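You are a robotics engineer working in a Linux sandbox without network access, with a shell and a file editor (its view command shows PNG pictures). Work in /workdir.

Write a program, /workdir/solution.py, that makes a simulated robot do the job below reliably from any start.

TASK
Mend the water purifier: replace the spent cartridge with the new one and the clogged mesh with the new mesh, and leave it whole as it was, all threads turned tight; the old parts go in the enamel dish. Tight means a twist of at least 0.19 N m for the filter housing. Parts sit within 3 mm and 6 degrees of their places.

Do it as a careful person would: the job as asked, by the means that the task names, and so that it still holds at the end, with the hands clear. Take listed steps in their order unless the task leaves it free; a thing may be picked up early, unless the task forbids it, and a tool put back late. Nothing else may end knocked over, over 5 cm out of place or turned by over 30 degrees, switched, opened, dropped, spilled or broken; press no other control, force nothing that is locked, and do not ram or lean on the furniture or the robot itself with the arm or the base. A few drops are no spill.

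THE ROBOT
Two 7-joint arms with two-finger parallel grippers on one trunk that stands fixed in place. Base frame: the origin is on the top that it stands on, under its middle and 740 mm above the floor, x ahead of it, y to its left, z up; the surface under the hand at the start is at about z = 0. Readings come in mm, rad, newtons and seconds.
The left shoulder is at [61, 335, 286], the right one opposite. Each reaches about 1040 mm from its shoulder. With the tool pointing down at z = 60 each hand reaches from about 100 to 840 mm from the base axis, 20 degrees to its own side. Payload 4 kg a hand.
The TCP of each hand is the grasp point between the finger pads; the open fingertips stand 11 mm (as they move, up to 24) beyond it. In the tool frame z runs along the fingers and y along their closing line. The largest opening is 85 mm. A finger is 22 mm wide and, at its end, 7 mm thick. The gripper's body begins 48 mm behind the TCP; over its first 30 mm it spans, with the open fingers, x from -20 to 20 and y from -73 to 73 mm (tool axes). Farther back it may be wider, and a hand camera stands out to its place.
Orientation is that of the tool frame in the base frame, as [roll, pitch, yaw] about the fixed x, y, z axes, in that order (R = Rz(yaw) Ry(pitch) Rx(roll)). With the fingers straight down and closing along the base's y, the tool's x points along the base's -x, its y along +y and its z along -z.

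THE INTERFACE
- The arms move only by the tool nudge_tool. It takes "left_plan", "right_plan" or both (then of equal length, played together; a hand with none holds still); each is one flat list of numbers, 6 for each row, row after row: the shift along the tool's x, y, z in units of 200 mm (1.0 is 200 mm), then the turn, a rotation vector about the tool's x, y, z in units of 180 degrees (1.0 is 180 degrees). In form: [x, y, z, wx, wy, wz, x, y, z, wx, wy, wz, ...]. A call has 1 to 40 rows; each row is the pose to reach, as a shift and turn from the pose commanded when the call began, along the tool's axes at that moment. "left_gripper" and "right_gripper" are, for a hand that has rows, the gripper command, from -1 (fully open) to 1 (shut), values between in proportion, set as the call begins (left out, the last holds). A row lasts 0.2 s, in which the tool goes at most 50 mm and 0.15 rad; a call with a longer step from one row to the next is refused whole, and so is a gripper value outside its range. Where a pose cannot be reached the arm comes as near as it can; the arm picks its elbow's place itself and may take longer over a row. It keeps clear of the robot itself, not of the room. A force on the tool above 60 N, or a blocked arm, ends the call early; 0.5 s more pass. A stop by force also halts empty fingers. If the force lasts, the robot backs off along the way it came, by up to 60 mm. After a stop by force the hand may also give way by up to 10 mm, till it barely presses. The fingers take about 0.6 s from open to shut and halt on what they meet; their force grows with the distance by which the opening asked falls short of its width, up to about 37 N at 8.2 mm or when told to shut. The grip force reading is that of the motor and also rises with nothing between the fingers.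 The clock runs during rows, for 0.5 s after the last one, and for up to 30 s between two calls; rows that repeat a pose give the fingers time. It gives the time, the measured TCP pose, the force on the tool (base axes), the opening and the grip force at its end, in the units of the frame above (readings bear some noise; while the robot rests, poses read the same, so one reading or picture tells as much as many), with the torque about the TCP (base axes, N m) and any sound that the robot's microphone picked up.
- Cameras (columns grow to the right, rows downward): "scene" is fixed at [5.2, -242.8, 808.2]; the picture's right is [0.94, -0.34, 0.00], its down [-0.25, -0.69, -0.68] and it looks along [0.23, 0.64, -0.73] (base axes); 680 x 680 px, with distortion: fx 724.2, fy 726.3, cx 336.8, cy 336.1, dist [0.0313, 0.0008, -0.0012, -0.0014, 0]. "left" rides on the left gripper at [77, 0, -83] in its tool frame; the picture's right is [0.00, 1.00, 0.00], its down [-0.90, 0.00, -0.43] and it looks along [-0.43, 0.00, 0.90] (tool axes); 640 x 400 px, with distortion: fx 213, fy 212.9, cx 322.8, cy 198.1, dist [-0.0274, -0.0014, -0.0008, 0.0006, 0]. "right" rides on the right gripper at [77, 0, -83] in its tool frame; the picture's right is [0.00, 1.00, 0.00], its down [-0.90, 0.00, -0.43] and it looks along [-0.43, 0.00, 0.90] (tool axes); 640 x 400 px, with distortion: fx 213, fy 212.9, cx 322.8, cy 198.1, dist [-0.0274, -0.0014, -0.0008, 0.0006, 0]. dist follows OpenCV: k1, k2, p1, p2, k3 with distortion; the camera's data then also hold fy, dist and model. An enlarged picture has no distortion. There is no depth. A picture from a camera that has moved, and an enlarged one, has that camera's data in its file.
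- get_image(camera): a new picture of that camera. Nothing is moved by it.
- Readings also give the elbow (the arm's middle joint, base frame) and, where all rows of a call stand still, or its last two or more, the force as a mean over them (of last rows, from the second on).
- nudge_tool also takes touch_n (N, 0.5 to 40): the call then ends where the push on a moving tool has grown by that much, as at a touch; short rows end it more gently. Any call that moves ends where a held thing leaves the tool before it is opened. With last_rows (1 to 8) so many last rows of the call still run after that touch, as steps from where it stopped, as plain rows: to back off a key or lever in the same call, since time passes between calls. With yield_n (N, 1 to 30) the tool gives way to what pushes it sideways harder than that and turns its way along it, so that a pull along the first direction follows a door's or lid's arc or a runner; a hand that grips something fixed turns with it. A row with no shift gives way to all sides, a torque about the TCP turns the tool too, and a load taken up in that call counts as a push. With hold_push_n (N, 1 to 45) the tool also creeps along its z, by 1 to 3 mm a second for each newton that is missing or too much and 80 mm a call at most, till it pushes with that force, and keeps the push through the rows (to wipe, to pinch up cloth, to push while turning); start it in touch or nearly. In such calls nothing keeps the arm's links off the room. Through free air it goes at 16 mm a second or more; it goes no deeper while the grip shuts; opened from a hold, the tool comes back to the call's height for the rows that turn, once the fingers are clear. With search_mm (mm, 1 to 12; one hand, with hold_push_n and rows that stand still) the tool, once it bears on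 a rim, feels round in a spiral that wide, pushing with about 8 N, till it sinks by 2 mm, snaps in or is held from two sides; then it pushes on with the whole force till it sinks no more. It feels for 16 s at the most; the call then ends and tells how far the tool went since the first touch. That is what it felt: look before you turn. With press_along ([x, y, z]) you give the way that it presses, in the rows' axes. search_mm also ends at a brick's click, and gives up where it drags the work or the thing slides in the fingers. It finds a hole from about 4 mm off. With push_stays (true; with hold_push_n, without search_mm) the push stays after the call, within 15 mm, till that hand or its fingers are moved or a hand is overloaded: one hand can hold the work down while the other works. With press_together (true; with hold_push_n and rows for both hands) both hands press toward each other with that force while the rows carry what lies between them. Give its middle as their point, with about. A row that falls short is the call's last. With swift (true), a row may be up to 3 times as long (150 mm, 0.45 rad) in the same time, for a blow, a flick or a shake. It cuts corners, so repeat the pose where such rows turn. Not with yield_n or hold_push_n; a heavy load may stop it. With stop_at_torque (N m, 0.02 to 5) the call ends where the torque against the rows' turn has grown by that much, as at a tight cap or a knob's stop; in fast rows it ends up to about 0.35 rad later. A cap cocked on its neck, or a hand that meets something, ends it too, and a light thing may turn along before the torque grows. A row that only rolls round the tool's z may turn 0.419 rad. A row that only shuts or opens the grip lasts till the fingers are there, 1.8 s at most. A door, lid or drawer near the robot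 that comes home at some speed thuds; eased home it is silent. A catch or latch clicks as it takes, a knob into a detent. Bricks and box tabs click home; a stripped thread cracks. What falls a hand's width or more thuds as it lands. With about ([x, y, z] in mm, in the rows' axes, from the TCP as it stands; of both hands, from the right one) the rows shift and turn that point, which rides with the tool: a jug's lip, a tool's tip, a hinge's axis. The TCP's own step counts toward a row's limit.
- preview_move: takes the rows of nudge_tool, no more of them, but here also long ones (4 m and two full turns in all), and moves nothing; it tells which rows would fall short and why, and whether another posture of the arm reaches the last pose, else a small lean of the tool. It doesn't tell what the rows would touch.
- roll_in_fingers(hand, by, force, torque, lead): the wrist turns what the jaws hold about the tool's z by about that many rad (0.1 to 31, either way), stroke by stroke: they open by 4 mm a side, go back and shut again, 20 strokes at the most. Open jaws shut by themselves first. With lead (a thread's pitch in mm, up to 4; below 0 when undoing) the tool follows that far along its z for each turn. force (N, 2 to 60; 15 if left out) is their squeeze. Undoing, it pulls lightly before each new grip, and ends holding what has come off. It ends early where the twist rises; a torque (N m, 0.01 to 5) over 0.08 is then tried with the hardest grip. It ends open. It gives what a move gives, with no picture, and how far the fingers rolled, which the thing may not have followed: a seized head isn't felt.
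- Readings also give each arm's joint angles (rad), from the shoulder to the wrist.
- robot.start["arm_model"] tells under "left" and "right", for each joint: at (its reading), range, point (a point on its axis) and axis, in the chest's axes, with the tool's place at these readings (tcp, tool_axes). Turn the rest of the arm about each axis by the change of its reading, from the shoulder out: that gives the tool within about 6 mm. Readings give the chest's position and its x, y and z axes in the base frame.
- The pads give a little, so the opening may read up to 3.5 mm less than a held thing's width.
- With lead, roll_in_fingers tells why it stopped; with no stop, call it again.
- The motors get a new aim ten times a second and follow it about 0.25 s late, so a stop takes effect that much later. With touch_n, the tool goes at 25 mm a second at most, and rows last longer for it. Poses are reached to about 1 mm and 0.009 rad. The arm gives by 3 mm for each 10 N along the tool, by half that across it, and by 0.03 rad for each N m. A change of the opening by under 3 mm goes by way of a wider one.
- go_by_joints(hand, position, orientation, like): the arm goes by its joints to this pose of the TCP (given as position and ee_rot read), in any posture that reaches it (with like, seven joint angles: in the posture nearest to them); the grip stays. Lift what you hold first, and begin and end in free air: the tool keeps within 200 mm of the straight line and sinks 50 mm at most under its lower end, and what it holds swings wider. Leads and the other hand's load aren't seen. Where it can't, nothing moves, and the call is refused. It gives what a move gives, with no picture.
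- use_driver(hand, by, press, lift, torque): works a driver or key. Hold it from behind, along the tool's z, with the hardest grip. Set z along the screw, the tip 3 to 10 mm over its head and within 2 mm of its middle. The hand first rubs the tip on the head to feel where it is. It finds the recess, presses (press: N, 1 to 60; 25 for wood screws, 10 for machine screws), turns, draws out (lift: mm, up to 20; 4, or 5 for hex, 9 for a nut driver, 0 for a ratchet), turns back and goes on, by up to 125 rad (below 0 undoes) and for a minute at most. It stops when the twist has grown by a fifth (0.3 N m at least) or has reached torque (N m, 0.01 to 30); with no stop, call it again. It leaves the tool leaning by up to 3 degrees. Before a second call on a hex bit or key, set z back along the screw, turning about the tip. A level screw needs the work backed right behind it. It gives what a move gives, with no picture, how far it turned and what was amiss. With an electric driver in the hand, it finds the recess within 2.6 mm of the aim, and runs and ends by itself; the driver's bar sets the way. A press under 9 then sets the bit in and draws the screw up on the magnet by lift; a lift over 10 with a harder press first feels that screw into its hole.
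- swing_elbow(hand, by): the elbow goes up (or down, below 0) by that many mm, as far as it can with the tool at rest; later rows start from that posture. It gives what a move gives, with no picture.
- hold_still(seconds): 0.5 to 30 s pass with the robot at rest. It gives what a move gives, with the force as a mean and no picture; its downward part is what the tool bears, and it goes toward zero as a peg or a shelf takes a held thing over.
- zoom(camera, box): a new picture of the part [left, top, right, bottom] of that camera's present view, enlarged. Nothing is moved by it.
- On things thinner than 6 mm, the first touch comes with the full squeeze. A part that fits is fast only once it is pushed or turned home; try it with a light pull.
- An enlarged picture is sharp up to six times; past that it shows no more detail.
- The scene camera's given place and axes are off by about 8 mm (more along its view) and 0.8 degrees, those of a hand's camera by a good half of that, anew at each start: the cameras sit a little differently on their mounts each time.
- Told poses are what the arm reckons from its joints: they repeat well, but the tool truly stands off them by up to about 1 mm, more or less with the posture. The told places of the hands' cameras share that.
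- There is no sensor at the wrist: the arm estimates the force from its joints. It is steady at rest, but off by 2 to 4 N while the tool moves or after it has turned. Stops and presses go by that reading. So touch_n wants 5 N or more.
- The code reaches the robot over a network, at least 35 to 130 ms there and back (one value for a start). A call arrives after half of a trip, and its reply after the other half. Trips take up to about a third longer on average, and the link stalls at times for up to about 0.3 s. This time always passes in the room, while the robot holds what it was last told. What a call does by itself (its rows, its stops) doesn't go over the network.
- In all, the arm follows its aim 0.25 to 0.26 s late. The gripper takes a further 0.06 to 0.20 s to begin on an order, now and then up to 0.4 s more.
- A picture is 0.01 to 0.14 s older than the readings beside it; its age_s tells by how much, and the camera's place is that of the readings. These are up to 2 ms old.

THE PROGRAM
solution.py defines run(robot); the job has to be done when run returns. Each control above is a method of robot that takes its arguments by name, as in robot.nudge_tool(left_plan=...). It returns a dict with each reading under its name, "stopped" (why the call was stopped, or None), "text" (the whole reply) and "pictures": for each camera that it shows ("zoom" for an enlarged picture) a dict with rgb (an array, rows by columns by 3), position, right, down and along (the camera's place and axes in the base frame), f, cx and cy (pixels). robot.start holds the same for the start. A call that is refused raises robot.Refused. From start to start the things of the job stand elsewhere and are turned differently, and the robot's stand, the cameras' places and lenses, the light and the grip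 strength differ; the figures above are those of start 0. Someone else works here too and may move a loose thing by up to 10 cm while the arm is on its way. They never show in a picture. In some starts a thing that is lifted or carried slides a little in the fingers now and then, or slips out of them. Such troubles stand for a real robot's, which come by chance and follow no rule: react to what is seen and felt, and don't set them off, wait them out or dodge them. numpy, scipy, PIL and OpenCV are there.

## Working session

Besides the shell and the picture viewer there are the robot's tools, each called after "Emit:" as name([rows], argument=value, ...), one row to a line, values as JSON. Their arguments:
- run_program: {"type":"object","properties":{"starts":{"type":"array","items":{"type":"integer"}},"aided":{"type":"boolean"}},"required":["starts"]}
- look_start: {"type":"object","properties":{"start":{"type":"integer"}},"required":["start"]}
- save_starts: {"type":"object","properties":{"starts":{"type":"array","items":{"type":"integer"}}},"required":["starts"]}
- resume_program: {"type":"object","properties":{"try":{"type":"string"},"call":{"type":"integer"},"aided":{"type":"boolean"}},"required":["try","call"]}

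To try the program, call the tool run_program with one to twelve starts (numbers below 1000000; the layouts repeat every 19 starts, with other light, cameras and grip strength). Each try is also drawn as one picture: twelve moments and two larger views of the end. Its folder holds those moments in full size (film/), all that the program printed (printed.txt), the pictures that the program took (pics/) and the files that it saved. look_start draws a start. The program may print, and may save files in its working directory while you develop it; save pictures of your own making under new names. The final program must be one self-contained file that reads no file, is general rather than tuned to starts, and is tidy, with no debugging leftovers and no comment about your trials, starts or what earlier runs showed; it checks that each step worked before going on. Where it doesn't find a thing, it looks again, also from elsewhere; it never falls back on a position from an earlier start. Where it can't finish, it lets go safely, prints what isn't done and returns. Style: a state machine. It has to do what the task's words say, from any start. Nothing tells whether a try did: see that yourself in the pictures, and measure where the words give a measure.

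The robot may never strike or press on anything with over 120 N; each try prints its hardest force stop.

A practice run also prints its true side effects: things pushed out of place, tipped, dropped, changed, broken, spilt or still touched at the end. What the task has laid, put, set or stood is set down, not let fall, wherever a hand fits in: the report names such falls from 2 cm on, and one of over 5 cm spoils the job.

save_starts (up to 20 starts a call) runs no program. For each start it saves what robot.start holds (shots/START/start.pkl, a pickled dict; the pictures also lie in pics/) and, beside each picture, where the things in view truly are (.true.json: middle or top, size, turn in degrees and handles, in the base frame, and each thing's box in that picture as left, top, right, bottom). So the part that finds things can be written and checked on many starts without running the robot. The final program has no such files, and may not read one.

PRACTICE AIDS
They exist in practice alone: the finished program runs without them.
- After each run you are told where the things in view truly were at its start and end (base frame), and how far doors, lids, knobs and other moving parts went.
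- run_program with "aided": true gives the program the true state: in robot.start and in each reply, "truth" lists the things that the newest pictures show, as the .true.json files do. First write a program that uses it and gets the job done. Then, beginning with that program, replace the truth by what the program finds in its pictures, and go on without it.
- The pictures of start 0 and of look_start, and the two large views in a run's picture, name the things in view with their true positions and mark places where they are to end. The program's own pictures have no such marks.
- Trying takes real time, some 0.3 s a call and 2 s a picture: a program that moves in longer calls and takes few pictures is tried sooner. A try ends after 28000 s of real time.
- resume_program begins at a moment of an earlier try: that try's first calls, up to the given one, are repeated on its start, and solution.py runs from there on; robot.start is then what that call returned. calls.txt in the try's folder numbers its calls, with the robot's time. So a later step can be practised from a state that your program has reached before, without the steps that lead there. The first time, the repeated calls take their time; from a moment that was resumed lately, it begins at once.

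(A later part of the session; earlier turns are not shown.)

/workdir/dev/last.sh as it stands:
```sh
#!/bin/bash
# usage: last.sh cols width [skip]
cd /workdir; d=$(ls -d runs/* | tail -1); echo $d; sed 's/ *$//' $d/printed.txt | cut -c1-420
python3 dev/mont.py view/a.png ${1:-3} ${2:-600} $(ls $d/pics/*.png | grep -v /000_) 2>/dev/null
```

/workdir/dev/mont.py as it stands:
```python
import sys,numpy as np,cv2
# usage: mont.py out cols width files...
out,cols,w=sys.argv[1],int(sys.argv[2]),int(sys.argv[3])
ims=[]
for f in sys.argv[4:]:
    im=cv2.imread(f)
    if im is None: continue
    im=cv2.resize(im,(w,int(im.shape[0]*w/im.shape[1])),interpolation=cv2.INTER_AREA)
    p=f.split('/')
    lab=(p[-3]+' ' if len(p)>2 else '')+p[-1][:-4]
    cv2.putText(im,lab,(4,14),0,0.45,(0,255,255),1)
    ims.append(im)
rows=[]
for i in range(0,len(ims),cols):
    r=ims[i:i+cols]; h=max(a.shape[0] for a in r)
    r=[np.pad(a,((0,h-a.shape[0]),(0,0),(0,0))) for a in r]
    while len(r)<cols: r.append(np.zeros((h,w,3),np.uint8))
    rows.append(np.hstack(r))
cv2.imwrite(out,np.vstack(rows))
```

View /workdir/view/a.png

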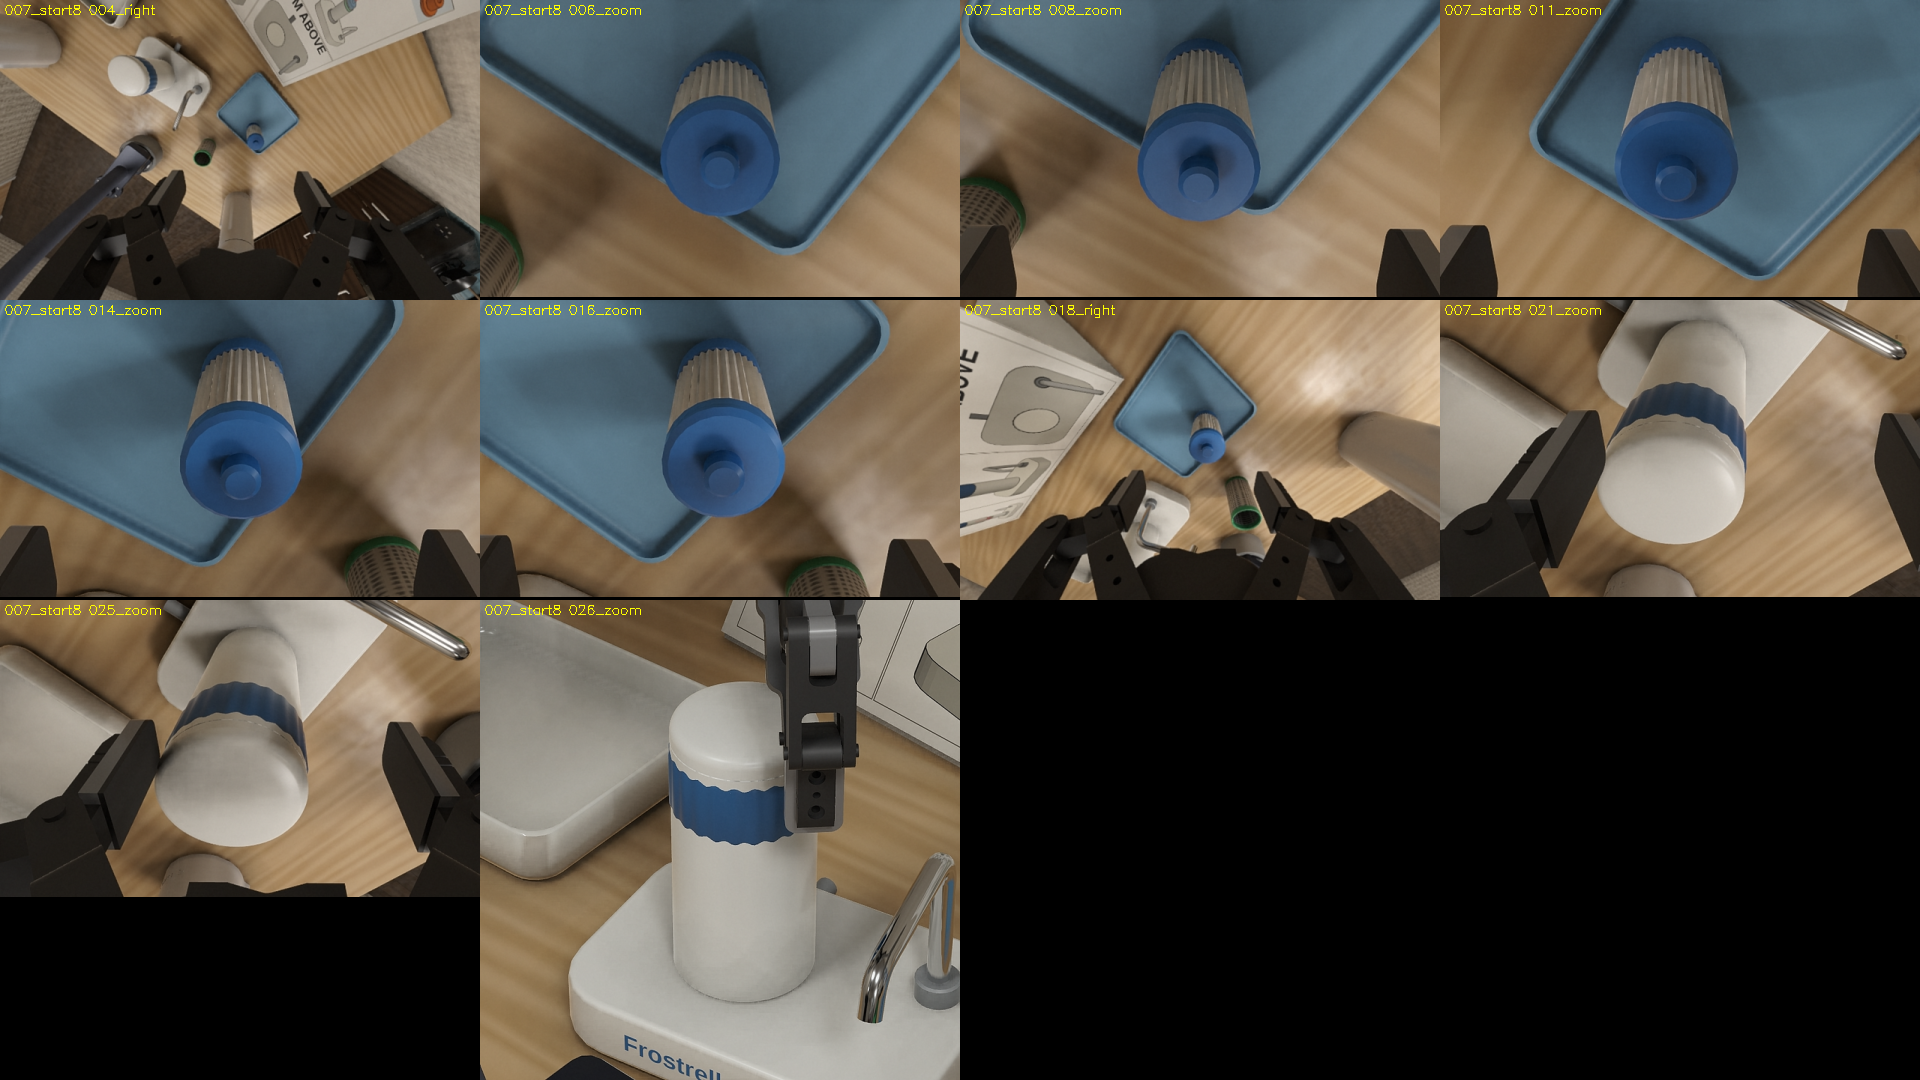

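```bash
cd /workdir; cat > dev/ylib.py <<'E'
import numpy as np, pickle, os
from scipy.spatial.transform import Rotation as Rot
def axes(heading,lean=0.):
    return Rot.from_euler('ZY',[heading,lean]).as_matrix()@np.diag([1.,-1,-1])
def wrap(a): return (a+np.pi)%(2*np.pi)-np.pi
UP=np.array([0,0,1.])
class Y:
    watch=()
    def __init__(s,robot,h='right',start=8):
        s.r=robot; s.h=h; s.last=robot.start; s.truth=robot.start.get('truth'); s.known={}
        s.scene=pickle.load(open(f'/workdir/shots/{start}/start.pkl','rb'))['pictures']['scene']
        s.base=np.array([60,330 if h=='left' else -330,286.])
        if 'left_position' not in s.last: s.call('hold_still',seconds=0.5)
        s.note(robot.start); s.sync()
    def note(s,r):
        for o in r.get('truth',[]):
            if 'centre' in o: s.known[o['name']]=o
    def call(s,name,**k):
        r=getattr(s.r,name)(**k)
        if 'left_position' in r: s.last=r
        s.note(r); return r
    def at(s,n):
        return np.array(s.known[n]['centre'][:2]+[0.])
    def pose(s):
        return np.array(s.last[s.h+'_position']),Rot.from_euler('xyz',s.last[s.h+'_ee_rot']).as_matrix()
    def sync(s): s.p,s.R=s.pose()
    def log(s,tag,r):
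        h=s.h
        t=' '.join(f"{n[:7]}{[int(v) for v in o['centre']]}y{o['yaw']:.0f}t{o['tilt']}".replace(' ','') for n in s.watch for o in [s.known.get(n)] if o)
        ex={a:b for a,b in r.items() if not(a.startswith(('left_','right_','chest','stopped ')) or a in('text','pictures','truth','t') or 'joints allow' in a) and b is not None}
        p,R=s.pose()
        f=lambda v,d=1:'['+','.join(f'{a:.{d}f}' for a in v)+']'
        print(tag,r['t'],f(p),'e',f(p-s.p),f(1000*Rot.from_matrix(R@s.R.T).as_rotvec(),0),'F',f(r.get(h+'_mean force',r[h+'_wrist_force'])),'Tz',r[h+'_wrist_torque'][2],'w',r[h+'_grip_width'],'el',int(r[h+'_elbow'][2]),t,str(ex)[:230] if ex else '')
        if any('out of reach' in a for a in r): raise SystemExit
    def play(s,poses,tag,**k):
        for i in range(0,len(poses),40):
            rows=[np.r_[s.R.T@(p-s.p)/200,w/np.pi] for (p,R),w in zip(poses[i:i+40],s.turns(poses[i:i+40]))]
            r=s.call('nudge_tool',**{s.h+'_plan':[float(v) for a in rows for v in a]},**k)
            s.p,s.R=poses[i:i+40][-1]
            if r['stopped'] or 'hold_push_n' in k:
                s.p=s.pose()[0]
                if 'stop_at_torque' in k: s.sync()
                if r['stopped']: break
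        s.log(tag,r); return r
    def turns(s,poses):
        out=[]; prev=np.zeros(3)
        for p,R in poses:
            w=Rot.from_matrix(s.R.T@R).as_rotvec(); n=np.linalg.norm(w)
            if n>1e-6:
                w2=w*(1-2*np.pi/n)
                if np.linalg.norm(w2-prev)<np.linalg.norm(w-prev): w=w2
            out.append(w); prev=w
        return out
    def unwrapped(s,p,heading,lean):
        w=p-310*axes(heading,lean)[:,2]-s.base; az=np.arctan2(w[1],w[0]); return az+wrap(heading-az)
    def go(s,p,heading=None,lean=0.,step=45,**k):
        p=np.array(p,float)
        h0=np.arctan2(s.R[0,1],-s.R[1,1]); l0=np.arctan2(-s.R[2,0],-s.R[2,2])
        if heading is None: heading,lean=h0,l0
        h0=s.unwrapped(s.p,h0,l0); h1=s.unwrapped(p,heading,lean)
        n=int(max(1,np.ceil(np.linalg.norm(p-s.p)/step),np.ceil(np.hypot(h1-h0,lean-l0)/.135)))
        return s.play([(s.p+(p-s.p)*t,axes(h0+(h1-h0)*t,l0+(lean-l0)*t)) for t in np.arange(1,n+1)/n],'go',**k)
    def step(s,dz=0,da=0,n=1,rest=2,dx=0,dy=0,**k):
        "base-frame shift; da counter-clockwise from above"
        ps=[(s.p+np.array([dx,dy,dz])*t,s.R@Rot.from_rotvec([0,0,-da*t]).as_matrix()) for t in np.arange(1,n+1)/n]
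        return s.play(ps+[ps[-1]]*rest,f'step {dz:.1f} {da:.2f}',**k)
    def jaws(s,w):
        return s.play([(s.p,s.R)],'jaws',**{s.h+'_gripper':float(np.clip(1-2*w/85,-1,1))})
    def joints(s,h,p,R,like):
        r=s.call('go_by_joints',hand=h,position=[float(v) for v in p],orientation=[float(v) for v in Rot.from_matrix(R).as_euler('xyz')],like=like)
        if h==s.h: s.p,s.R=np.array(p,float),R; s.log('joints',r)
    def pic(s,P=None,half=60,cam=None):
        cam=cam or s.h
        if P is None: r=s.call('get_image',camera=cam)
        else:
            if cam=='scene':
                c=s.scene
                v=np.array(P)-c['position']; z=v@c['along']; u=c['cx']+c['f']*(v@c['right'])/z; w=c['cy']+c['f']*(v@c['down'])/z
                r=c['f']*half/z; box=[u-r,w-r,u+r,w+r]; W,H=680,680
            else:
                p,R=s.pose(); v=R.T@(np.array(P)-p)-[77,0,-83]
                z=v@[-.431,0,.902]; u=322+213*v[1]/z; w=198+213*(v@[-.902,0,-.431])/z; r=213*half/z
                box=[u-1.6*r,w-r,u+1.6*r,w+r]; W,H=640,400
            r=s.call('zoom',camera=cam,box=[int(np.clip(b,0,m)) for b,m in zip(box,(W,H,W,H))])
        n=len([f for f in os.listdir('.') if f.endswith('.pkl')])
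        pickle.dump(dict(pic=list(r['pictures'].values())[0],cam=cam,truth=r.get('truth'),read={k:v for k,v in s.last.items() if k!='pictures'}),open(f'p{n:03d}.pkl','wb'))
E
cat > solution.py <<'E'
import sys; sys.path.insert(0,'/workdir/dev')
from ylib import *
def run(robot):
  try:
    x=Y(robot)
    H=x.at('filter housing')
    x.joints('left',[160,610,400],axes(2.6),like=[-1.2,0,0,1.6,0,1.5,-1.4])
    x.joints('right',[300,-100,380],axes(0.8),like=[.8,0,0,1.6,0,1.5,0]); x.pic()
    x.go(H+[0,0,380],0); x.pic()
    for hd,ln,dx,dy,z in [(0,0,0,0,260),(-0.6,0,0,0,185),(1.2,0,0,0,185),(3.0,0,0,0,185),(1.2,0,50,0,200),(1.2,0,-50,0,200),(1.2,.4,0,0,190)]:
        x.go(H+[dx,dy,z],hd,ln); x.pic(H+[0,0,115],60); x.pic()
    H=x.at('filter housing')
    x.go(H+[0,0,190],-0.4)
    x.go(H+[0,0,130],-0.4,step=20); x.pic(H+[0,0,120],70)
    x.pic(H+[0,0,90],100,'scene')
    x.watch=('purifier foot','filter housing')
    for i in range(6):
        x.jaws(0)
        if i==0: x.step(-2,0); x.step(0,.6,4); x.step(0,2.4,8)
        else: x.step(0,3.0,10)
        if i==5: break
        x.jaws(76)
        x.step(0,-3.0,8,rest=0)
        x.go(H+[0,0,130+1.43*(i+1)],-0.4)
    for i in range(4): x.step(0,.3,2)
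    for i in range(6): x.step(2)
  finally: print(' '*3000)
E
```

```text
(no output)
```

Emit:
run_program(starts=[8], aided=true)

```text
start 8: the program ran to its end; ended at 110 s after 69 calls; force stops 0; side effects: purifier housing is still touched; picture: runs/008_start8/film.png
truly, at the start (base frame, mm): purifier foot middle [222.0, 56.0, 56.0], turned -80.0 degrees; cartridge middle [276.0, -168.0, 55.0], turned 52.0 degrees; mesh middle [148.0, -118.0, 40.0], turned -74.0 degrees; filter housing middle [217.0, 76.0, 92.0], turned -80.0 degrees; enamel dish top [286.0, 292.0, 4.0], turned -88.0 degrees; water purifier leaflet middle [515.0, 64.0, 133.0], turned -95.0 degrees; blue tray middle [306.0, -152.0, 6.0], turned -89.0 degrees; enamel dish middle [286.0, 292.0, 15.0], turned -88.0 degrees
truly, at the end (base frame, mm): purifier foot middle [224.0, 58.0, 56.0], turned -77.0 degrees; cartridge middle [276.0, -168.0, 55.0], turned 52.0 degrees; mesh middle [148.0, -118.0, 40.0], turned -74.0 degrees; filter housing middle [218.0, 77.0, 111.0], turned -60.0 degrees; clogged mesh middle [218.0, 77.0, 70.0], turned -77.0 degrees; enamel dish top [286.0, 292.0, 4.0], turned -88.0 degrees; enamel dish middle [286.0, 292.0, 15.0], turned -88.0 degrees; blue tray middle [306.0, -152.0, 6.0], turned -89.0 degrees; water purifier leaflet middle [515.0, 64.0, 133.0], turned -95.0 degrees
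```

```bash
/workdir/dev/last.sh 4 480; tail -12 $(ls -d /workdir/runs/* | tail -1)/calls.txt | tr '\n' ';'
```

```text
runs/008_start8
joints 12.3 [300.0,-100.3,379.6] e [0.0,-0.3,-0.4] [-1,-1,1] F [0.3,-0.1,2.7] Tz -0.22 w 85.3 el 705
go 15.0 [217.3,75.1,380.7] e [0.3,-0.9,0.7] [-2,2,2] F [-0.8,-0.8,2.6] Tz -0.19 w 85.3 el 689
go 17.1 [216.8,76.2,260.1] e [-0.2,0.2,0.1] [-2,2,2] F [-0.2,0.5,2.6] Tz -0.09 w 85.3 el 682
go 19.0 [216.8,75.9,184.5] e [-0.2,-0.1,-0.5] [-1,-2,0] F [0.4,-0.9,3.7] Tz 0.0 w 85.3 el 667
go 22.7 [217.6,76.1,184.5] e [0.6,0.1,-0.5] [-5,0,-1] F [-0.5,0.4,0.5] Tz -0.05 w 85.3 el 667
go 26.4 [216.8,75.6,184.9] e [-0.2,-0.4,-0.1] [3,-2,0] F [-0.7,0.4,0.6] Tz 0.07 w 85.3 el 660
go 30.0 [267.3,76.4,200.1] e [0.3,0.4,0.1] [2,5,-6] F [0.8,-0.8,0.0] Tz -0.06 w 85.3 el 664
go 31.5 [166.7,76.0,200.1] e [-0.3,0.0,0.1] [2,1,-3] F [0.0,-0.2,1.1] Tz -0.02 w 85.3 el 676
go 33.0 [216.3,75.7,190.1] e [-0.7,-0.3,0.1] [4,-0,-2] F [-1.6,-2.1,3.1] Tz 0.02 w 85.3 el 607
go 36.5 [217.3,76.1,190.5] e [0.3,0.1,0.5] [2,-4,-3] F [-0.5,-1.1,1.3] Tz -0.12 w 85.3 el 669
go 37.7 [217.1,75.7,129.7] e [0.1,-0.3,-0.3] [-0,-4,0] F [0.6,-1.9,2.3] Tz -0.09 w 85.3 el 651
jaws 39.7 [216.1,75.8,130.3] e [-0.9,-0.2,0.3] [1,-2,0] F [-0.7,-2.7,1.8] Tz -0.16 w 60.5 el 652 purifie[222,56,56]y-80t0 filter[217,76,92]y-80t0
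step -2.0 0.00 40.9 [216.1,75.8,130.3] e [-0.9,-0.2,2.3] [1,-2,0] F [-1.7,-4.7,5.7] Tz -0.13 w 60.5 el 652 purifie[222,56,56]y-80t0 filter[217,76,92]y-80t0
step 0.0 0.60 42.7 [216.5,75.3,130.8] e [-0.5,-0.7,2.8] [2,0,-5] F [-3.9,-4.4,8.1] Tz -0.24 w 60.5 el 654 purifie[222,56,56]y-80t0 filter[217,76,92]y-45t0
step 0.0 2.40 45.7 [218.0,75.0,132.1] e [1.0,-1.0,4.1] [-5,-5,-1] F [0.8,-7.1,10.5] Tz -0.01 w 60.5 el 591 purifie[222,56,56]y-80t0 filter[217,76,94]y92t0
jaws 47.2 [218.0,75.0,132.0] e [1.0,-1.0,4.0] [-5,-5,-1] F [-0.5,-2.2,0.5] Tz 0.04 w 76.3 el 591 purifie[222,56,56]y-80t0 filter[217,76,94]y92t0
step 0.0 -3.00 50.1 [217.0,76.4,128.6] e [0.0,0.4,0.6] [2,4,-1] F [-0.8,0.3,1.7] Tz -0.03 w 76.3 el 578 purifie[222,56,56]y-80t0 filter[217,76,94]y92t0
go 50.9 [216.7,76.6,131.5] e [-0.3,0.6,0.1] [2,4,-0] F [-0.2,-0.2,0.7] Tz -0.19 w 76.3 el 579 purifie[222,56,56]y-80t0 filter[217,76,94]y92t0
jaws 52.9 [216.7,76.0,131.7] e [-0.3,0.0,0.3] [0,5,0] F [-1.4,-1.6,1.2] Tz -0.11 w 60.1 el 579 purifie[222,56,56]y-80t0 filter[217,76,94]y92t0
step 0.0 3.00 56.0 [217.4,77.2,133.0] e [0.4,1.2,1.6] [2,-4,1] F [-0.5,-0.1,1.7] Tz -0.04 w 60.1 el 571 purifie[223,59,56]y-76t0 filter[217,78,95]y-96t0
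jaws 57.2 [216.8,76.3,131.4] e [-0.2,0.3,-0.0] [2,-4,1] F [-0.1,0.5,0.7] Tz -0.05 w 76.0 el 571 purifie[223,59,56]y-76t0 filter[217,78,95]y-96t0
step 0.0 -3.00 60.0 [216.9,77.4,132.6] e [-0.1,1.4,1.2] [5,0,-2] F [-0.9,-1.1,1.1] Tz -0.24 w 76.0 el 590 purifie[223,59,56]y-76t0 filter[217,78,95]y-96t0
go 60.8 [217.4,76.4,133.0] e [0.4,0.4,0.1] [4,-0,4] F [-0.4,-0.8,0.9] Tz 0.03 w 76.0 el 590 purifie[223,59,56]y-76t0 filter[217,78,95]y-96t0
jaws 62.5 [217.7,77.6,133.5] e [0.7,1.6,0.6] [7,-1,-3] F [-0.8,0.8,2.1] Tz -0.09 w 60.5 el 590 purifie[223,59,56]y-76t0 filter[217,78,95]y-96t0
step 0.0 3.00 65.7 [216.4,77.9,134.7] e [-0.6,1.9,1.8] [0,-0,-0] F [-1.0,3.7,4.7] Tz 0.13 w 60.5 el 561 purifie[223,59,56]y-77t0 filter[217,78,96]y76t0
jaws 67.1 [216.4,77.8,134.6] e [-0.6,1.8,1.7] [-1,1,0] F [-0.8,1.4,1.0] Tz 0.04 w 76.3 el 561 purifie[223,59,56]y-77t0 filter[217,78,96]y76t0
step 0.0 -3.00 70.6 [217.1,76.0,132.7] e [0.1,0.0,-0.2] [1,-1,-0] F [0.3,-1.0,-0.6] Tz -0.18 w 76.3 el 600 purifie[223,59,56]y-77t0 filter[217,78,96]y76t0
go 71.4 [217.4,75.9,133.8] e [0.4,-0.1,-0.5] [1,-1,2] F [0.3,-0.6,-0.7] Tz -0.28 w 76.3 el 601 purifie[223,59,56]y-77t0 filter[217,78,96]y76t0
jaws 73.2 [217.6,77.2,135.1] e [0.6,1.2,0.8] [6,-0,4] F [0.9,1.3,-0.1] Tz -0.1 w 59.8 el 602 purifie[223,59,56]y-77t0 filter[217,78,96]y76t0
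step 0.0 3.00 76.3 [217.8,76.9,136.2] e [0.8,0.9,1.9] [-1,-1,-1] F [-1.0,3.3,3.7] Tz 0.1 w 59.8 el 550 purifie[224,58,56]y-78t0 filter[218,77,98]y-112t0
jaws 77.8 [217.8,77.0,136.1] e [0.8,1.0,1.8] [-2,-0,-1] F [-1.7,0.5,-0.1] Tz 0.0 w 76.0 el 550 purifie[224,58,56]y-78t0 filter[218,77,98]y-112t0
step 0.0 -3.00 80.5 [217.2,76.0,134.9] e [0.2,0.0,0.6] [3,-1,-1] F [0.1,0.2,1.0] Tz 0.02 w 76.0 el 609 purifie[224,58,56]y-78t0 filter[218,77,98]y-112t0
go 81.3 [217.7,75.7,135.5] e [0.7,-0.3,-0.2] [0,-0,4] F [0.2,0.6,1.0] Tz -0.3 w 76.0 el 608 purifie[224,58,56]y-78t0 filter[218,77,98]y-112t0
jaws 83.1 [218.3,77.2,136.3] e [1.3,1.2,0.6] [6,-0,-1] F [1.4,2.8,1.3] Tz -0.16 w 60.5 el 609 purifie[224,58,56]y-77t0 filter[218,77,98]y-112t0
step 0.0 3.00 86.2 [216.7,77.3,137.7] e [-0.3,1.3,2.0] [0,-0,1] F [-0.2,3.9,3.4] Tz -0.01 w 60.5 el 537 purifie[223,58,56]y-76t0 filter[217,77,99]y60t0
jaws 87.9 [216.7,77.4,137.6] e [-0.3,1.4,1.9] [-1,1,1] F [-0.2,0.1,0.4] Tz -0.01 w 76.3 el 537 purifie[223,58,56]y-76t0 filter[217,78,99]y60t0
step 0.0 -3.00 90.6 [217.4,75.4,136.3] e [0.4,-0.6,0.6] [-2,-3,-7] F [-0.5,-0.8,1.0] Tz -0.16 w 76.3 el 617 purifie[223,58,56]y-76t0 filter[217,78,99]y60t0
go 91.4 [217.2,75.6,136.9] e [0.2,-0.4,-0.2] [-3,-3,-1] F [-0.6,-0.9,1.4] Tz -0.26 w 76.3 el 617 purifie[223,58,56]y-76t0 filter[217,78,99]y60t0
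jaws 93.0 [218.0,76.9,137.4] e [1.0,0.9,0.2] [-0,-4,0] F [-0.3,1.3,1.9] Tz -0.26 w 59.8 el 617 purifie[223,59,56]y-76t0 filter[217,78,99]y59t0
step 0.0 3.00 96.3 [216.4,77.3,138.9] e [-0.6,1.3,1.8] [2,4,2] F [-1.9,2.6,2.0] Tz -0.08 w 59.8 el 599 purifie[224,58,56]y-77t0 filter[218,77,101]y-129t0
step 0.0 0.30 97.8 [216.3,76.9,139.0] e [-0.7,0.9,1.8] [1,4,-1] F [-2.1,1.3,2.3] Tz -0.09 w 59.8 el 589 purifie[224,58,56]y-77t0 filter[218,77,101]y-112t0
step 0.0 0.30 99.2 [216.3,76.6,139.1] e [-0.7,0.6,1.9] [0,4,1] F [-2.9,2.2,2.6] Tz -0.02 w 59.8 el 578 purifie[224,58,56]y-77t0 filter[218,77,101]y-94t0
step 0.0 0.30 100.6 [216.6,76.2,139.3] e [-0.4,0.2,2.2] [-2,4,3] F [-2.0,-1.2,2.5] Tz 0.12 w 59.8 el 562 purifie[224,58,56]y-77t0 filter[218,77,101]y-77t0
step 0.0 0.30 102.0 [216.9,75.3,139.2] e [-0.1,-0.7,2.0] [-2,2,1] F [-4.1,-0.4,1.2] Tz 0.2 w 59.8 el 550 purifie[224,58,56]y-77t0 filter[218,77,101]y-60t0
step 2.0 0.00 103.4 [217.0,75.3,139.2] e [0.0,-0.7,0.0] [-2,2,-1] F [-3.7,0.5,-2.7] Tz 0.21 w 59.8 el 550 purifie[224,58,56]y-77t0 filter[218,77,101]y-60t0
step 2.0 0.00 104.6 [217.2,75.6,141.2] e [0.2,-0.4,0.0] [-1,3,-1] F [-3.6,0.4,-3.9] Tz 0.11 w 59.8 el 550 purifie[224,58,56]y-77t0 filter[218,77,103]y-60t0
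step 2.0 0.00 105.8 [217.1,75.6,143.1] e [0.1,-0.4,-0.1] [-1,3,-1] F [-3.6,0.7,-3.6] Tz 0.18 w 59.8 el 550 purifie[224,58,56]y-77t0 filter[218,77,105]y-60t0
step 2.0 0.00 107.0 [217.0,75.6,145.3] e [0.0,-0.4,0.2] [-1,3,-1] F [-3.4,1.2,-4.0] Tz 0.22 w 59.8 el 552 purifie[224,58,56]y-77t0 filter[218,77,107]y-60t0
step 2.0 0.00 108.3 [217.2,75.7,147.3] e [0.2,-0.3,0.2] [-1,3,-1] F [-4.2,1.4,-4.2] Tz 0.25 w 59.8 el 553 purifie[224,58,56]y-77t0 filter[218,77,109]y-60t0
step 2.0 0.00 109.5 [217.1,75.6,148.9] e [0.1,-0.4,-0.2] [-1,3,-1] F [-4.0,0.8,-4.4] Tz 0.14 w 59.8 el 554 purifie[224,58,56]y-77t0 filter[218,77,111]y-60t0

58 93.0 s nudge_tool;59 96.3 s nudge_tool;60 97.8 s nudge_tool;61 99.2 s nudge_tool;62 100.6 s nudge_tool;63 102.0 s nudge_tool;64 103.4 s nudge_tool;65 104.6 s nudge_tool;66 105.8 s nudge_tool;67 107.0 s nudge_tool;68 108.3 s nudge_tool;69 109.5 s nudge_tool;
```

```bash
cd /workdir; cat > solution.py <<'E'
import sys; sys.path.insert(0,'/workdir/dev')
from ylib import *
def run(robot):
  try:
    x=Y(robot); x.R=axes(np.arctan2(x.R[1,0],x.R[0,0]))
    H=np.array([218,77,0.])
    x.watch=('filter housing',)
    x.step(105,0,6)
    x.go(H+[0,0,254],1.0); x.pic(H+[0,0,220],70)
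    A=np.array([350,-5,0.]); B=np.array([350,110,0.])
    x.go(A+[0,0,254],1.0); x.go(A+[0,0,110]); x.pic(A+[0,0,80],70)
    x.step(-16,0,8,touch_n=6)
    x.jaws(85); x.go(A+[0,0,170]); x.pic(A+[0,0,90],60)
    x.go(H+[0,0,190],1.0); x.pic(H+[0,0,110],50); x.pic()
    x.watch=('purifier foot','retainer','spent cartridge')
    H=x.at('retainer')
    x.jaws(50); x.go(H+[0,0,150],step=15); x.pic(H+[0,0,130],40); x.pic(H+[0,0,140],50,'scene')
    x.jaws(0); x.pic(H+[0,0,130],40); x.pic(H+[0,0,140],50,'scene')
    for i in range(5): x.step(2)
    x.go(H+[0,0,185]); x.pic(H+[0,0,140],50)
    x.watch=('retainer',)
    x.go(B+[0,0,185],1.6); x.go(B+[0,0,38]); x.step(-16,0,8,touch_n=6); x.jaws(50); x.go(B+[0,0,80]); x.pic(B+[0,0,10],40); x.go(B+[0,0,190])
    x.go(H+[0,0,180],1.6); x.pic(H+[0,0,110],50)
    x.watch=('purifier foot','clogged mesh','spent cartridge')
    x.jaws(70); x.go(H+[0,0,105],step=20); x.pic(H+[0,0,100],60); x.jaws(0); x.pic(H+[0,0,110],70,'scene')
    for i in range(4): x.step(2)
    x.step(110,0,8); x.pic(H+[0,0,190],60)
    x.watch=('clogged mesh',)
    D=np.array([310,255,0.])
    x.go(D+[0,0,223],1.3); x.pic(); x.go(D+[0,0,90]); x.step(-16,0,8,touch_n=6); x.jaws(65); x.go(D+[0,0,140]); x.pic(D+[0,0,50],60); x.go(D+[0,0,180])
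    x.go(H+[0,0,180],1.6); x.pic(H+[0,0,100],50); x.pic(H+[0,0,80],60,'scene')
    x.watch=('purifier foot','spent cartridge')
    x.go(H+[0,0,115],step=20); x.jaws(0)
    for i in range(8): x.step(2)
  finally: print(' '*3000)
E
```

```text
(no output)
```

Emit:
resume_program(try="008_start8", call=69, aided=true)

```text
start 8: the program ran to its end; ended at 189 s after 68 calls; force stops 0; side effects: purifier spent is still touched; picture: runs/009_start8/film.png
truly, at the start (base frame, mm): purifier foot middle [222.0, 56.0, 56.0], turned -80.0 degrees; cartridge middle [276.0, -168.0, 55.0], turned 52.0 degrees; mesh middle [148.0, -118.0, 40.0], turned -74.0 degrees; filter housing middle [217.0, 76.0, 92.0], turned -80.0 degrees; enamel dish top [286.0, 292.0, 4.0], turned -88.0 degrees; water purifier leaflet middle [515.0, 64.0, 133.0], turned -95.0 degrees; blue tray middle [306.0, -152.0, 6.0], turned -89.0 degrees; enamel dish middle [286.0, 292.0, 15.0], turned -88.0 degrees
truly, at the end (base frame, mm): purifier foot middle [224.0, 58.0, 56.0], turned -77.0 degrees; cartridge middle [276.0, -168.0, 55.0], turned 52.0 degrees; mesh middle [148.0, -118.0, 40.0], turned -74.0 degrees; retainer middle [350.0, 110.0, 9.0], turned -43.0 degrees; filter housing middle [350.0, -6.0, 62.0], turned 139.0 degrees; spent cartridge middle [218.0, 77.0, 96.0], turned -77.0 degrees; clogged mesh middle [310.0, 255.0, 44.0], turned -94.0 degrees; enamel dish top [286.0, 292.0, 4.0], turned -88.0 degrees; enamel dish middle [286.0, 292.0, 15.0], turned -88.0 degrees; blue tray middle [306.0, -152.0, 6.0], turned -89.0 degrees; water purifier leaflet middle [515.0, 64.0, 133.0], turned -95.0 degrees
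```

```bash
/workdir/dev/last.sh 5 400; tail -2 $(ls -d /workdir/runs/* | tail -1)/calls.txt | tr '\n' ';'
```

```text
runs/009_start8
step 105.0 0.00 111.8 [217.1,75.6,254.2] e [0.1,0.0,0.3] [-1,4,-0] F [-0.9,-1.2,-2.8] Tz 0.11 w 59.8 el 591 filter[218,77,216]y-60t0
go 116.6 [218.4,76.9,253.7] e [0.4,-0.1,-0.3] [0,4,2] F [-1.3,-1.0,0.8] Tz -0.04 w 59.8 el 668 filter[218,76,215]y140t0
go 118.9 [349.4,-3.8,254.1] e [-0.6,1.2,0.1] [-4,-2,-3] F [-1.0,-1.7,1.0] Tz -0.13 w 59.8 el 669 filter[349,-5,216]y139t0
go 121.0 [350.2,-4.7,111.0] e [0.2,0.3,1.0] [-4,-2,-3] F [-1.2,-0.5,-0.1] Tz -0.08 w 59.8 el 630 filter[350,-6,73]y139t0
step -16.0 0.00 123.3 [350.4,-4.0,100.4] e [0.0,0.0,0.0] [-4,-2,-3] F [0.5,0.2,0.9] Tz -0.11 w 59.8 el 624 filter[350,-5,62]y139t0 {'stopped': "stopped in row 8 (right hand): the force on the tool changed by as much as was asked; the commanded pose now lies on the row's line, as far along as the tool got"}
jaws 124.6 [350.4,-4.0,100.3] e [0.0,0.0,-0.1] [-4,-2,-3] F [0.5,0.3,0.7] Tz -0.07 w 85.0 el 624 filter[350,-6,62]y139t0
go 126.3 [350.0,-5.6,168.8] e [0.0,-0.6,-1.2] [-4,-1,-3] F [1.0,0.8,0.7] Tz -0.08 w 85.0 el 650 filter[350,-6,62]y139t0
go 127.9 [216.8,76.7,189.3] e [-1.2,-0.3,-0.7] [-5,-1,2] F [0.2,0.3,1.0] Tz 0.21 w 85.3 el 655 filter[350,-6,62]y139t0
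jaws 129.3 [217.3,76.4,189.2] e [-0.7,-0.6,-0.8] [-4,1,2] F [-0.2,0.5,1.6] Tz 0.07 w 50.0 el 656 purifie[224,58,56]y-77t0 retaine[218,77,131]y-77t0 spentc[218,77,81]y-77t0
go 131.3 [217.4,76.4,150.0] e [-0.6,-0.6,0.0] [-3,-0,2] F [1.2,-0.9,1.1] Tz 0.08 w 50.0 el 645 purifie[224,58,56]y-77t0 retaine[218,77,131]y-77t0 spentc[218,77,81]y-77t0
jaws 132.8 [217.4,76.8,150.8] e [-0.6,-0.2,0.8] [-2,1,2] F [1.2,-1.0,2.6] Tz 0.19 w 27.4 el 645 purifie[224,58,56]y-77t0 retaine[217,77,131]y-77t0 spentc[218,77,81]y-77t0
step 2.0 0.00 134.3 [218.0,76.1,151.8] e [0.0,-0.9,-0.2] [-4,2,2] F [0.9,-0.3,1.1] Tz -0.04 w 27.4 el 644 purifie[224,58,56]y-77t0 retaine[218,76,132]y-77t0 spentc[218,77,81]y-77t0
step 2.0 0.00 135.5 [218.1,76.4,153.8] e [0.1,-0.6,-0.2] [-2,1,2] F [1.0,0.2,1.0] Tz -0.09 w 27.4 el 645 purifie[224,58,56]y-77t0 retaine[218,76,134]y-77t0 spentc[218,77,81]y-77t0
step 2.0 0.00 136.8 [218.0,76.4,155.3] e [0.0,-0.6,-0.7] [-2,1,2] F [1.0,0.2,0.1] Tz -0.01 w 27.4 el 646 purifie[224,58,56]y-77t0 retaine[218,76,136]y-77t0 spentc[218,77,81]y-77t0
step 2.0 0.00 138.0 [218.0,76.3,157.4] e [0.0,-0.7,-0.6] [-3,-0,2] F [1.1,0.1,-0.1] Tz -0.18 w 27.4 el 647 purifie[224,58,56]y-77t0 retaine[218,76,138]y-77t0 spentc[218,77,81]y-77t0
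step 2.0 0.00 139.2 [217.8,76.3,159.8] e [-0.2,-0.7,-0.2] [-3,-0,2] F [1.4,0.1,-0.1] Tz -0.07 w 27.4 el 648 purifie[224,58,56]y-77t0 retaine[218,76,140]y-77t0 spentc[218,77,81]y-77t0
go 140.2 [217.8,76.2,185.2] e [-0.2,-0.8,0.2] [-2,1,2] F [0.5,-0.4,-2.6] Tz -0.05 w 27.4 el 654 purifie[224,58,56]y-77t0 retaine[218,76,166]y-77t0 spentc[218,77,81]y-77t0
go 142.0 [349.7,109.6,184.5] e [-0.3,-0.4,-0.5] [0,-1,1] F [-1.0,2.7,0.0] Tz 0.01 w 27.4 el 601 retaine[350,110,165]y-43t0
go 143.4 [349.8,109.8,38.0] e [-0.2,-0.2,0.0] [2,-2,1] F [-1.5,-0.7,-0.5] Tz 0.07 w 27.4 el 541 retaine[350,110,18]y-43t0
step -16.0 0.00 145.6 [349.6,109.5,28.6] e [0.0,0.0,0.0] [-0,1,-1] F [1.2,0.1,2.3] Tz -0.18 w 27.4 el 537 retaine[350,109,9]y-43t0 {'stopped': "stopped in row 7 (right hand): the force on the tool changed by as much as was asked; the commanded pose now lies on the row's line, as far along as the tool got"}
jaws 146.8 [349.6,109.5,28.5] e [0.0,0.0,-0.1] [-0,1,-1] F [1.4,0.0,1.9] Tz -0.22 w 50.0 el 537 retaine[350,110,9]y-43t0
go 148.8 [349.9,110.0,79.4] e [-0.1,0.0,-0.6] [-0,1,-1] F [2.6,2.0,1.6] Tz -0.23 w 50.0 el 561 retaine[350,110,9]y-43t0
go 150.1 [350.1,109.7,190.2] e [0.1,-0.3,0.2] [3,-0,-1] F [1.0,0.6,0.1] Tz -0.21 w 50.0 el 604 retaine[350,110,9]y-43t0
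go 151.7 [217.3,76.6,179.8] e [-0.7,-0.4,-0.2] [0,-2,-1] F [2.1,0.9,0.3] Tz -0.25 w 50.0 el 645 retaine[350,110,9]y-43t0
jaws 153.0 [217.7,76.7,179.7] e [-0.3,-0.3,-0.3] [-0,0,-1] F [2.3,0.6,0.3] Tz -0.18 w 69.8 el 644 purifie[224,58,56]y-77t0 clogged[218,77,70]y-77t0 spentc[218,77,81]y-77t0
go 154.4 [217.7,76.9,104.3] e [-0.3,-0.1,-0.7] [-2,0,-1] F [3.7,-0.4,0.7] Tz -0.1 w 69.8 el 618 purifie[224,58,56]y-77t0 clogged[218,77,70]y-77t0 spentc[218,77,81]y-77t0
jaws 156.3 [217.7,77.0,104.1] e [-0.3,0.0,-0.9] [-0,0,-1] F [3.8,-0.6,0.8] Tz -0.1 w 43.9 el 618 purifie[224,58,56]y-77t0 clogged[218,77,70]y-77t0 spentc[218,77,81]y-77t0
step 2.0 0.00 157.6 [218.1,77.1,106.0] e [0.1,0.1,-1.0] [-0,0,-1] F [3.7,-0.7,-0.3] Tz -0.12 w 43.9 el 619 purifie[224,58,56]y-77t0 clogged[218,77,72]y-77t0 spentc[218,77,81]y-77t0
step 2.0 0.00 158.9 [217.7,77.0,108.0] e [-0.3,0.0,-1.0] [-0,0,-1] F [4.0,-1.0,-0.9] Tz -0.02 w 43.9 el 620 purifie[224,58,56]y-77t0 clogged[218,77,74]y-77t0 spentc[218,77,81]y-77t0
step 2.0 0.00 160.1 [217.8,77.0,109.9] e [-0.2,0.0,-1.1] [-0,0,-1] F [3.7,-1.1,-0.6] Tz -0.16 w 43.9 el 621 purifie[224,58,56]y-77t0 clogged[218,77,76]y-77t0 spentc[218,77,81]y-77t0
step 2.0 0.00 161.3 [217.4,76.9,112.4] e [-0.6,-0.1,-0.6] [-0,0,-1] F [3.9,-1.0,-0.6] Tz -0.12 w 43.9 el 622 purifie[224,58,56]y-77t0 clogged[218,77,78]y-77t0 spentc[218,77,81]y-77t0
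step 110.0 0.00 163.9 [217.6,76.9,222.7] e [-0.4,-0.1,-0.3] [-0,0,-1] F [2.0,-0.5,-0.9] Tz -0.23 w 43.9 el 655 purifie[224,58,56]y-77t0 clogged[218,77,189]y-77t0 spentc[218,77,81]y-77t0
go 166.5 [310.2,254.2,223.5] e [0.2,-0.8,0.5] [4,0,1] F [1.9,1.8,-0.7] Tz -0.16 w 43.9 el 539 clogged[310,254,189]y-94t0
go 168.6 [309.2,255.3,90.6] e [-0.8,0.3,0.6] [4,0,2] F [1.9,-0.3,-1.0] Tz -0.14 w 43.9 el 500 clogged[309,255,56]y-94t0
step -16.0 0.00 171.0 [310.3,255.3,78.3] e [0.0,0.0,0.0] [4,0,1] F [-0.6,-0.4,0.9] Tz -0.04 w 43.9 el 495 clogged[310,255,44]y-94t0 {'stopped': "stopped in row 9 (right hand): the force on the tool changed by as much as was asked; the commanded pose now lies on the row's line, as far along as the tool got"}
jaws 172.1 [310.3,255.3,78.1] e [0.0,0.0,-0.2] [2,1,1] F [-0.5,-0.3,0.4] Tz -0.14 w 64.8 el 495 clogged[310,255,44]y-94t0
go 173.1 [309.6,254.5,139.9] e [-0.4,-0.5,-0.1] [4,0,2] F [1.1,-0.1,-1.0] Tz 0.09 w 64.8 el 519 clogged[310,255,44]y-94t0
go 174.1 [309.8,254.5,179.2] e [-0.2,-0.5,-0.8] [4,0,1] F [1.2,1.4,1.0] Tz -0.11 w 64.8 el 530 clogged[310,255,44]y-94t0
go 175.7 [218.3,76.4,179.9] e [0.3,-0.6,-0.1] [5,-4,-1] F [1.0,2.0,2.6] Tz -0.19 w 64.8 el 645 clogged[310,255,44]y-94t0
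go 177.4 [217.3,76.9,114.1] e [-0.7,-0.1,-0.9] [-0,2,-0] F [1.8,1.2,0.3] Tz -0.05 w 64.8 el 622 purifie[224,58,56]y-77t0 spentc[218,77,81]y-77t0
jaws 178.6 [217.3,77.0,114.5] e [-0.7,0.0,-0.5] [2,1,0] F [1.7,0.6,0.0] Tz -0.05 w 37.1 el 622 purifie[224,58,56]y-77t0 spentc[217,77,81]y-77t0
step 2.0 0.00 179.8 [217.4,76.9,116.4] e [-0.6,-0.1,-0.6] [2,1,0] F [1.2,0.6,-2.1] Tz 0.01 w 37.1 el 623 purifie[224,58,56]y-77t0 spentc[217,77,82]y-77t0
step 2.0 0.00 181.1 [217.6,77.1,118.1] e [-0.4,0.1,-0.9] [2,1,0] F [1.2,0.3,-2.7] Tz 0.01 w 37.1 el 623 purifie[224,58,56]y-77t0 spentc[217,77,84]y-77t0
step 2.0 0.00 182.3 [218.0,77.6,120.0] e [0.0,0.6,-1.0] [-0,1,-0] F [0.4,-0.1,-1.6] Tz -0.15 w 37.1 el 624 purifie[224,58,56]y-77t0 spentc[218,77,86]y-77t0
step 2.0 0.00 183.5 [217.9,77.5,122.1] e [-0.1,0.5,-0.9] [-0,1,-0] F [0.8,-0.1,-1.2] Tz -0.18 w 37.1 el 625 purifie[224,58,56]y-77t0 spentc[218,77,88]y-77t0
step 2.0 0.00 184.9 [217.8,77.3,124.2] e [-0.2,0.3,-0.8] [2,1,0] F [0.4,-0.1,-1.1] Tz -0.12 w 37.1 el 626 purifie[224,58,56]y-77t0 spentc[218,77,90]y-77t0
step 2.0 0.00 186.1 [217.7,77.1,126.2] e [-0.3,0.1,-0.8] [-0,1,-0] F [0.8,-0.7,-0.7] Tz -0.34 w 37.1 el 626 purifie[224,58,56]y-77t0 spentc[218,77,92]y-77t0
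step 2.0 0.00 187.3 [217.6,77.2,128.4] e [-0.4,0.2,-0.6] [2,1,0] F [1.3,-0.1,-1.0] Tz -0.09 w 37.1 el 627 purifie[224,58,56]y-77t0 spentc[218,77,94]y-77t0
step 2.0 0.00 188.6 [217.8,77.0,130.0] e [-0.2,0.0,-1.0] [2,1,0] F [1.6,-0.1,-1.2] Tz -0.07 w 37.1 el 627 purifie[224,58,56]y-77t0 spentc[218,77,96]y-77t0

136 187.3 s nudge_tool;137 188.6 s nudge_tool;
```

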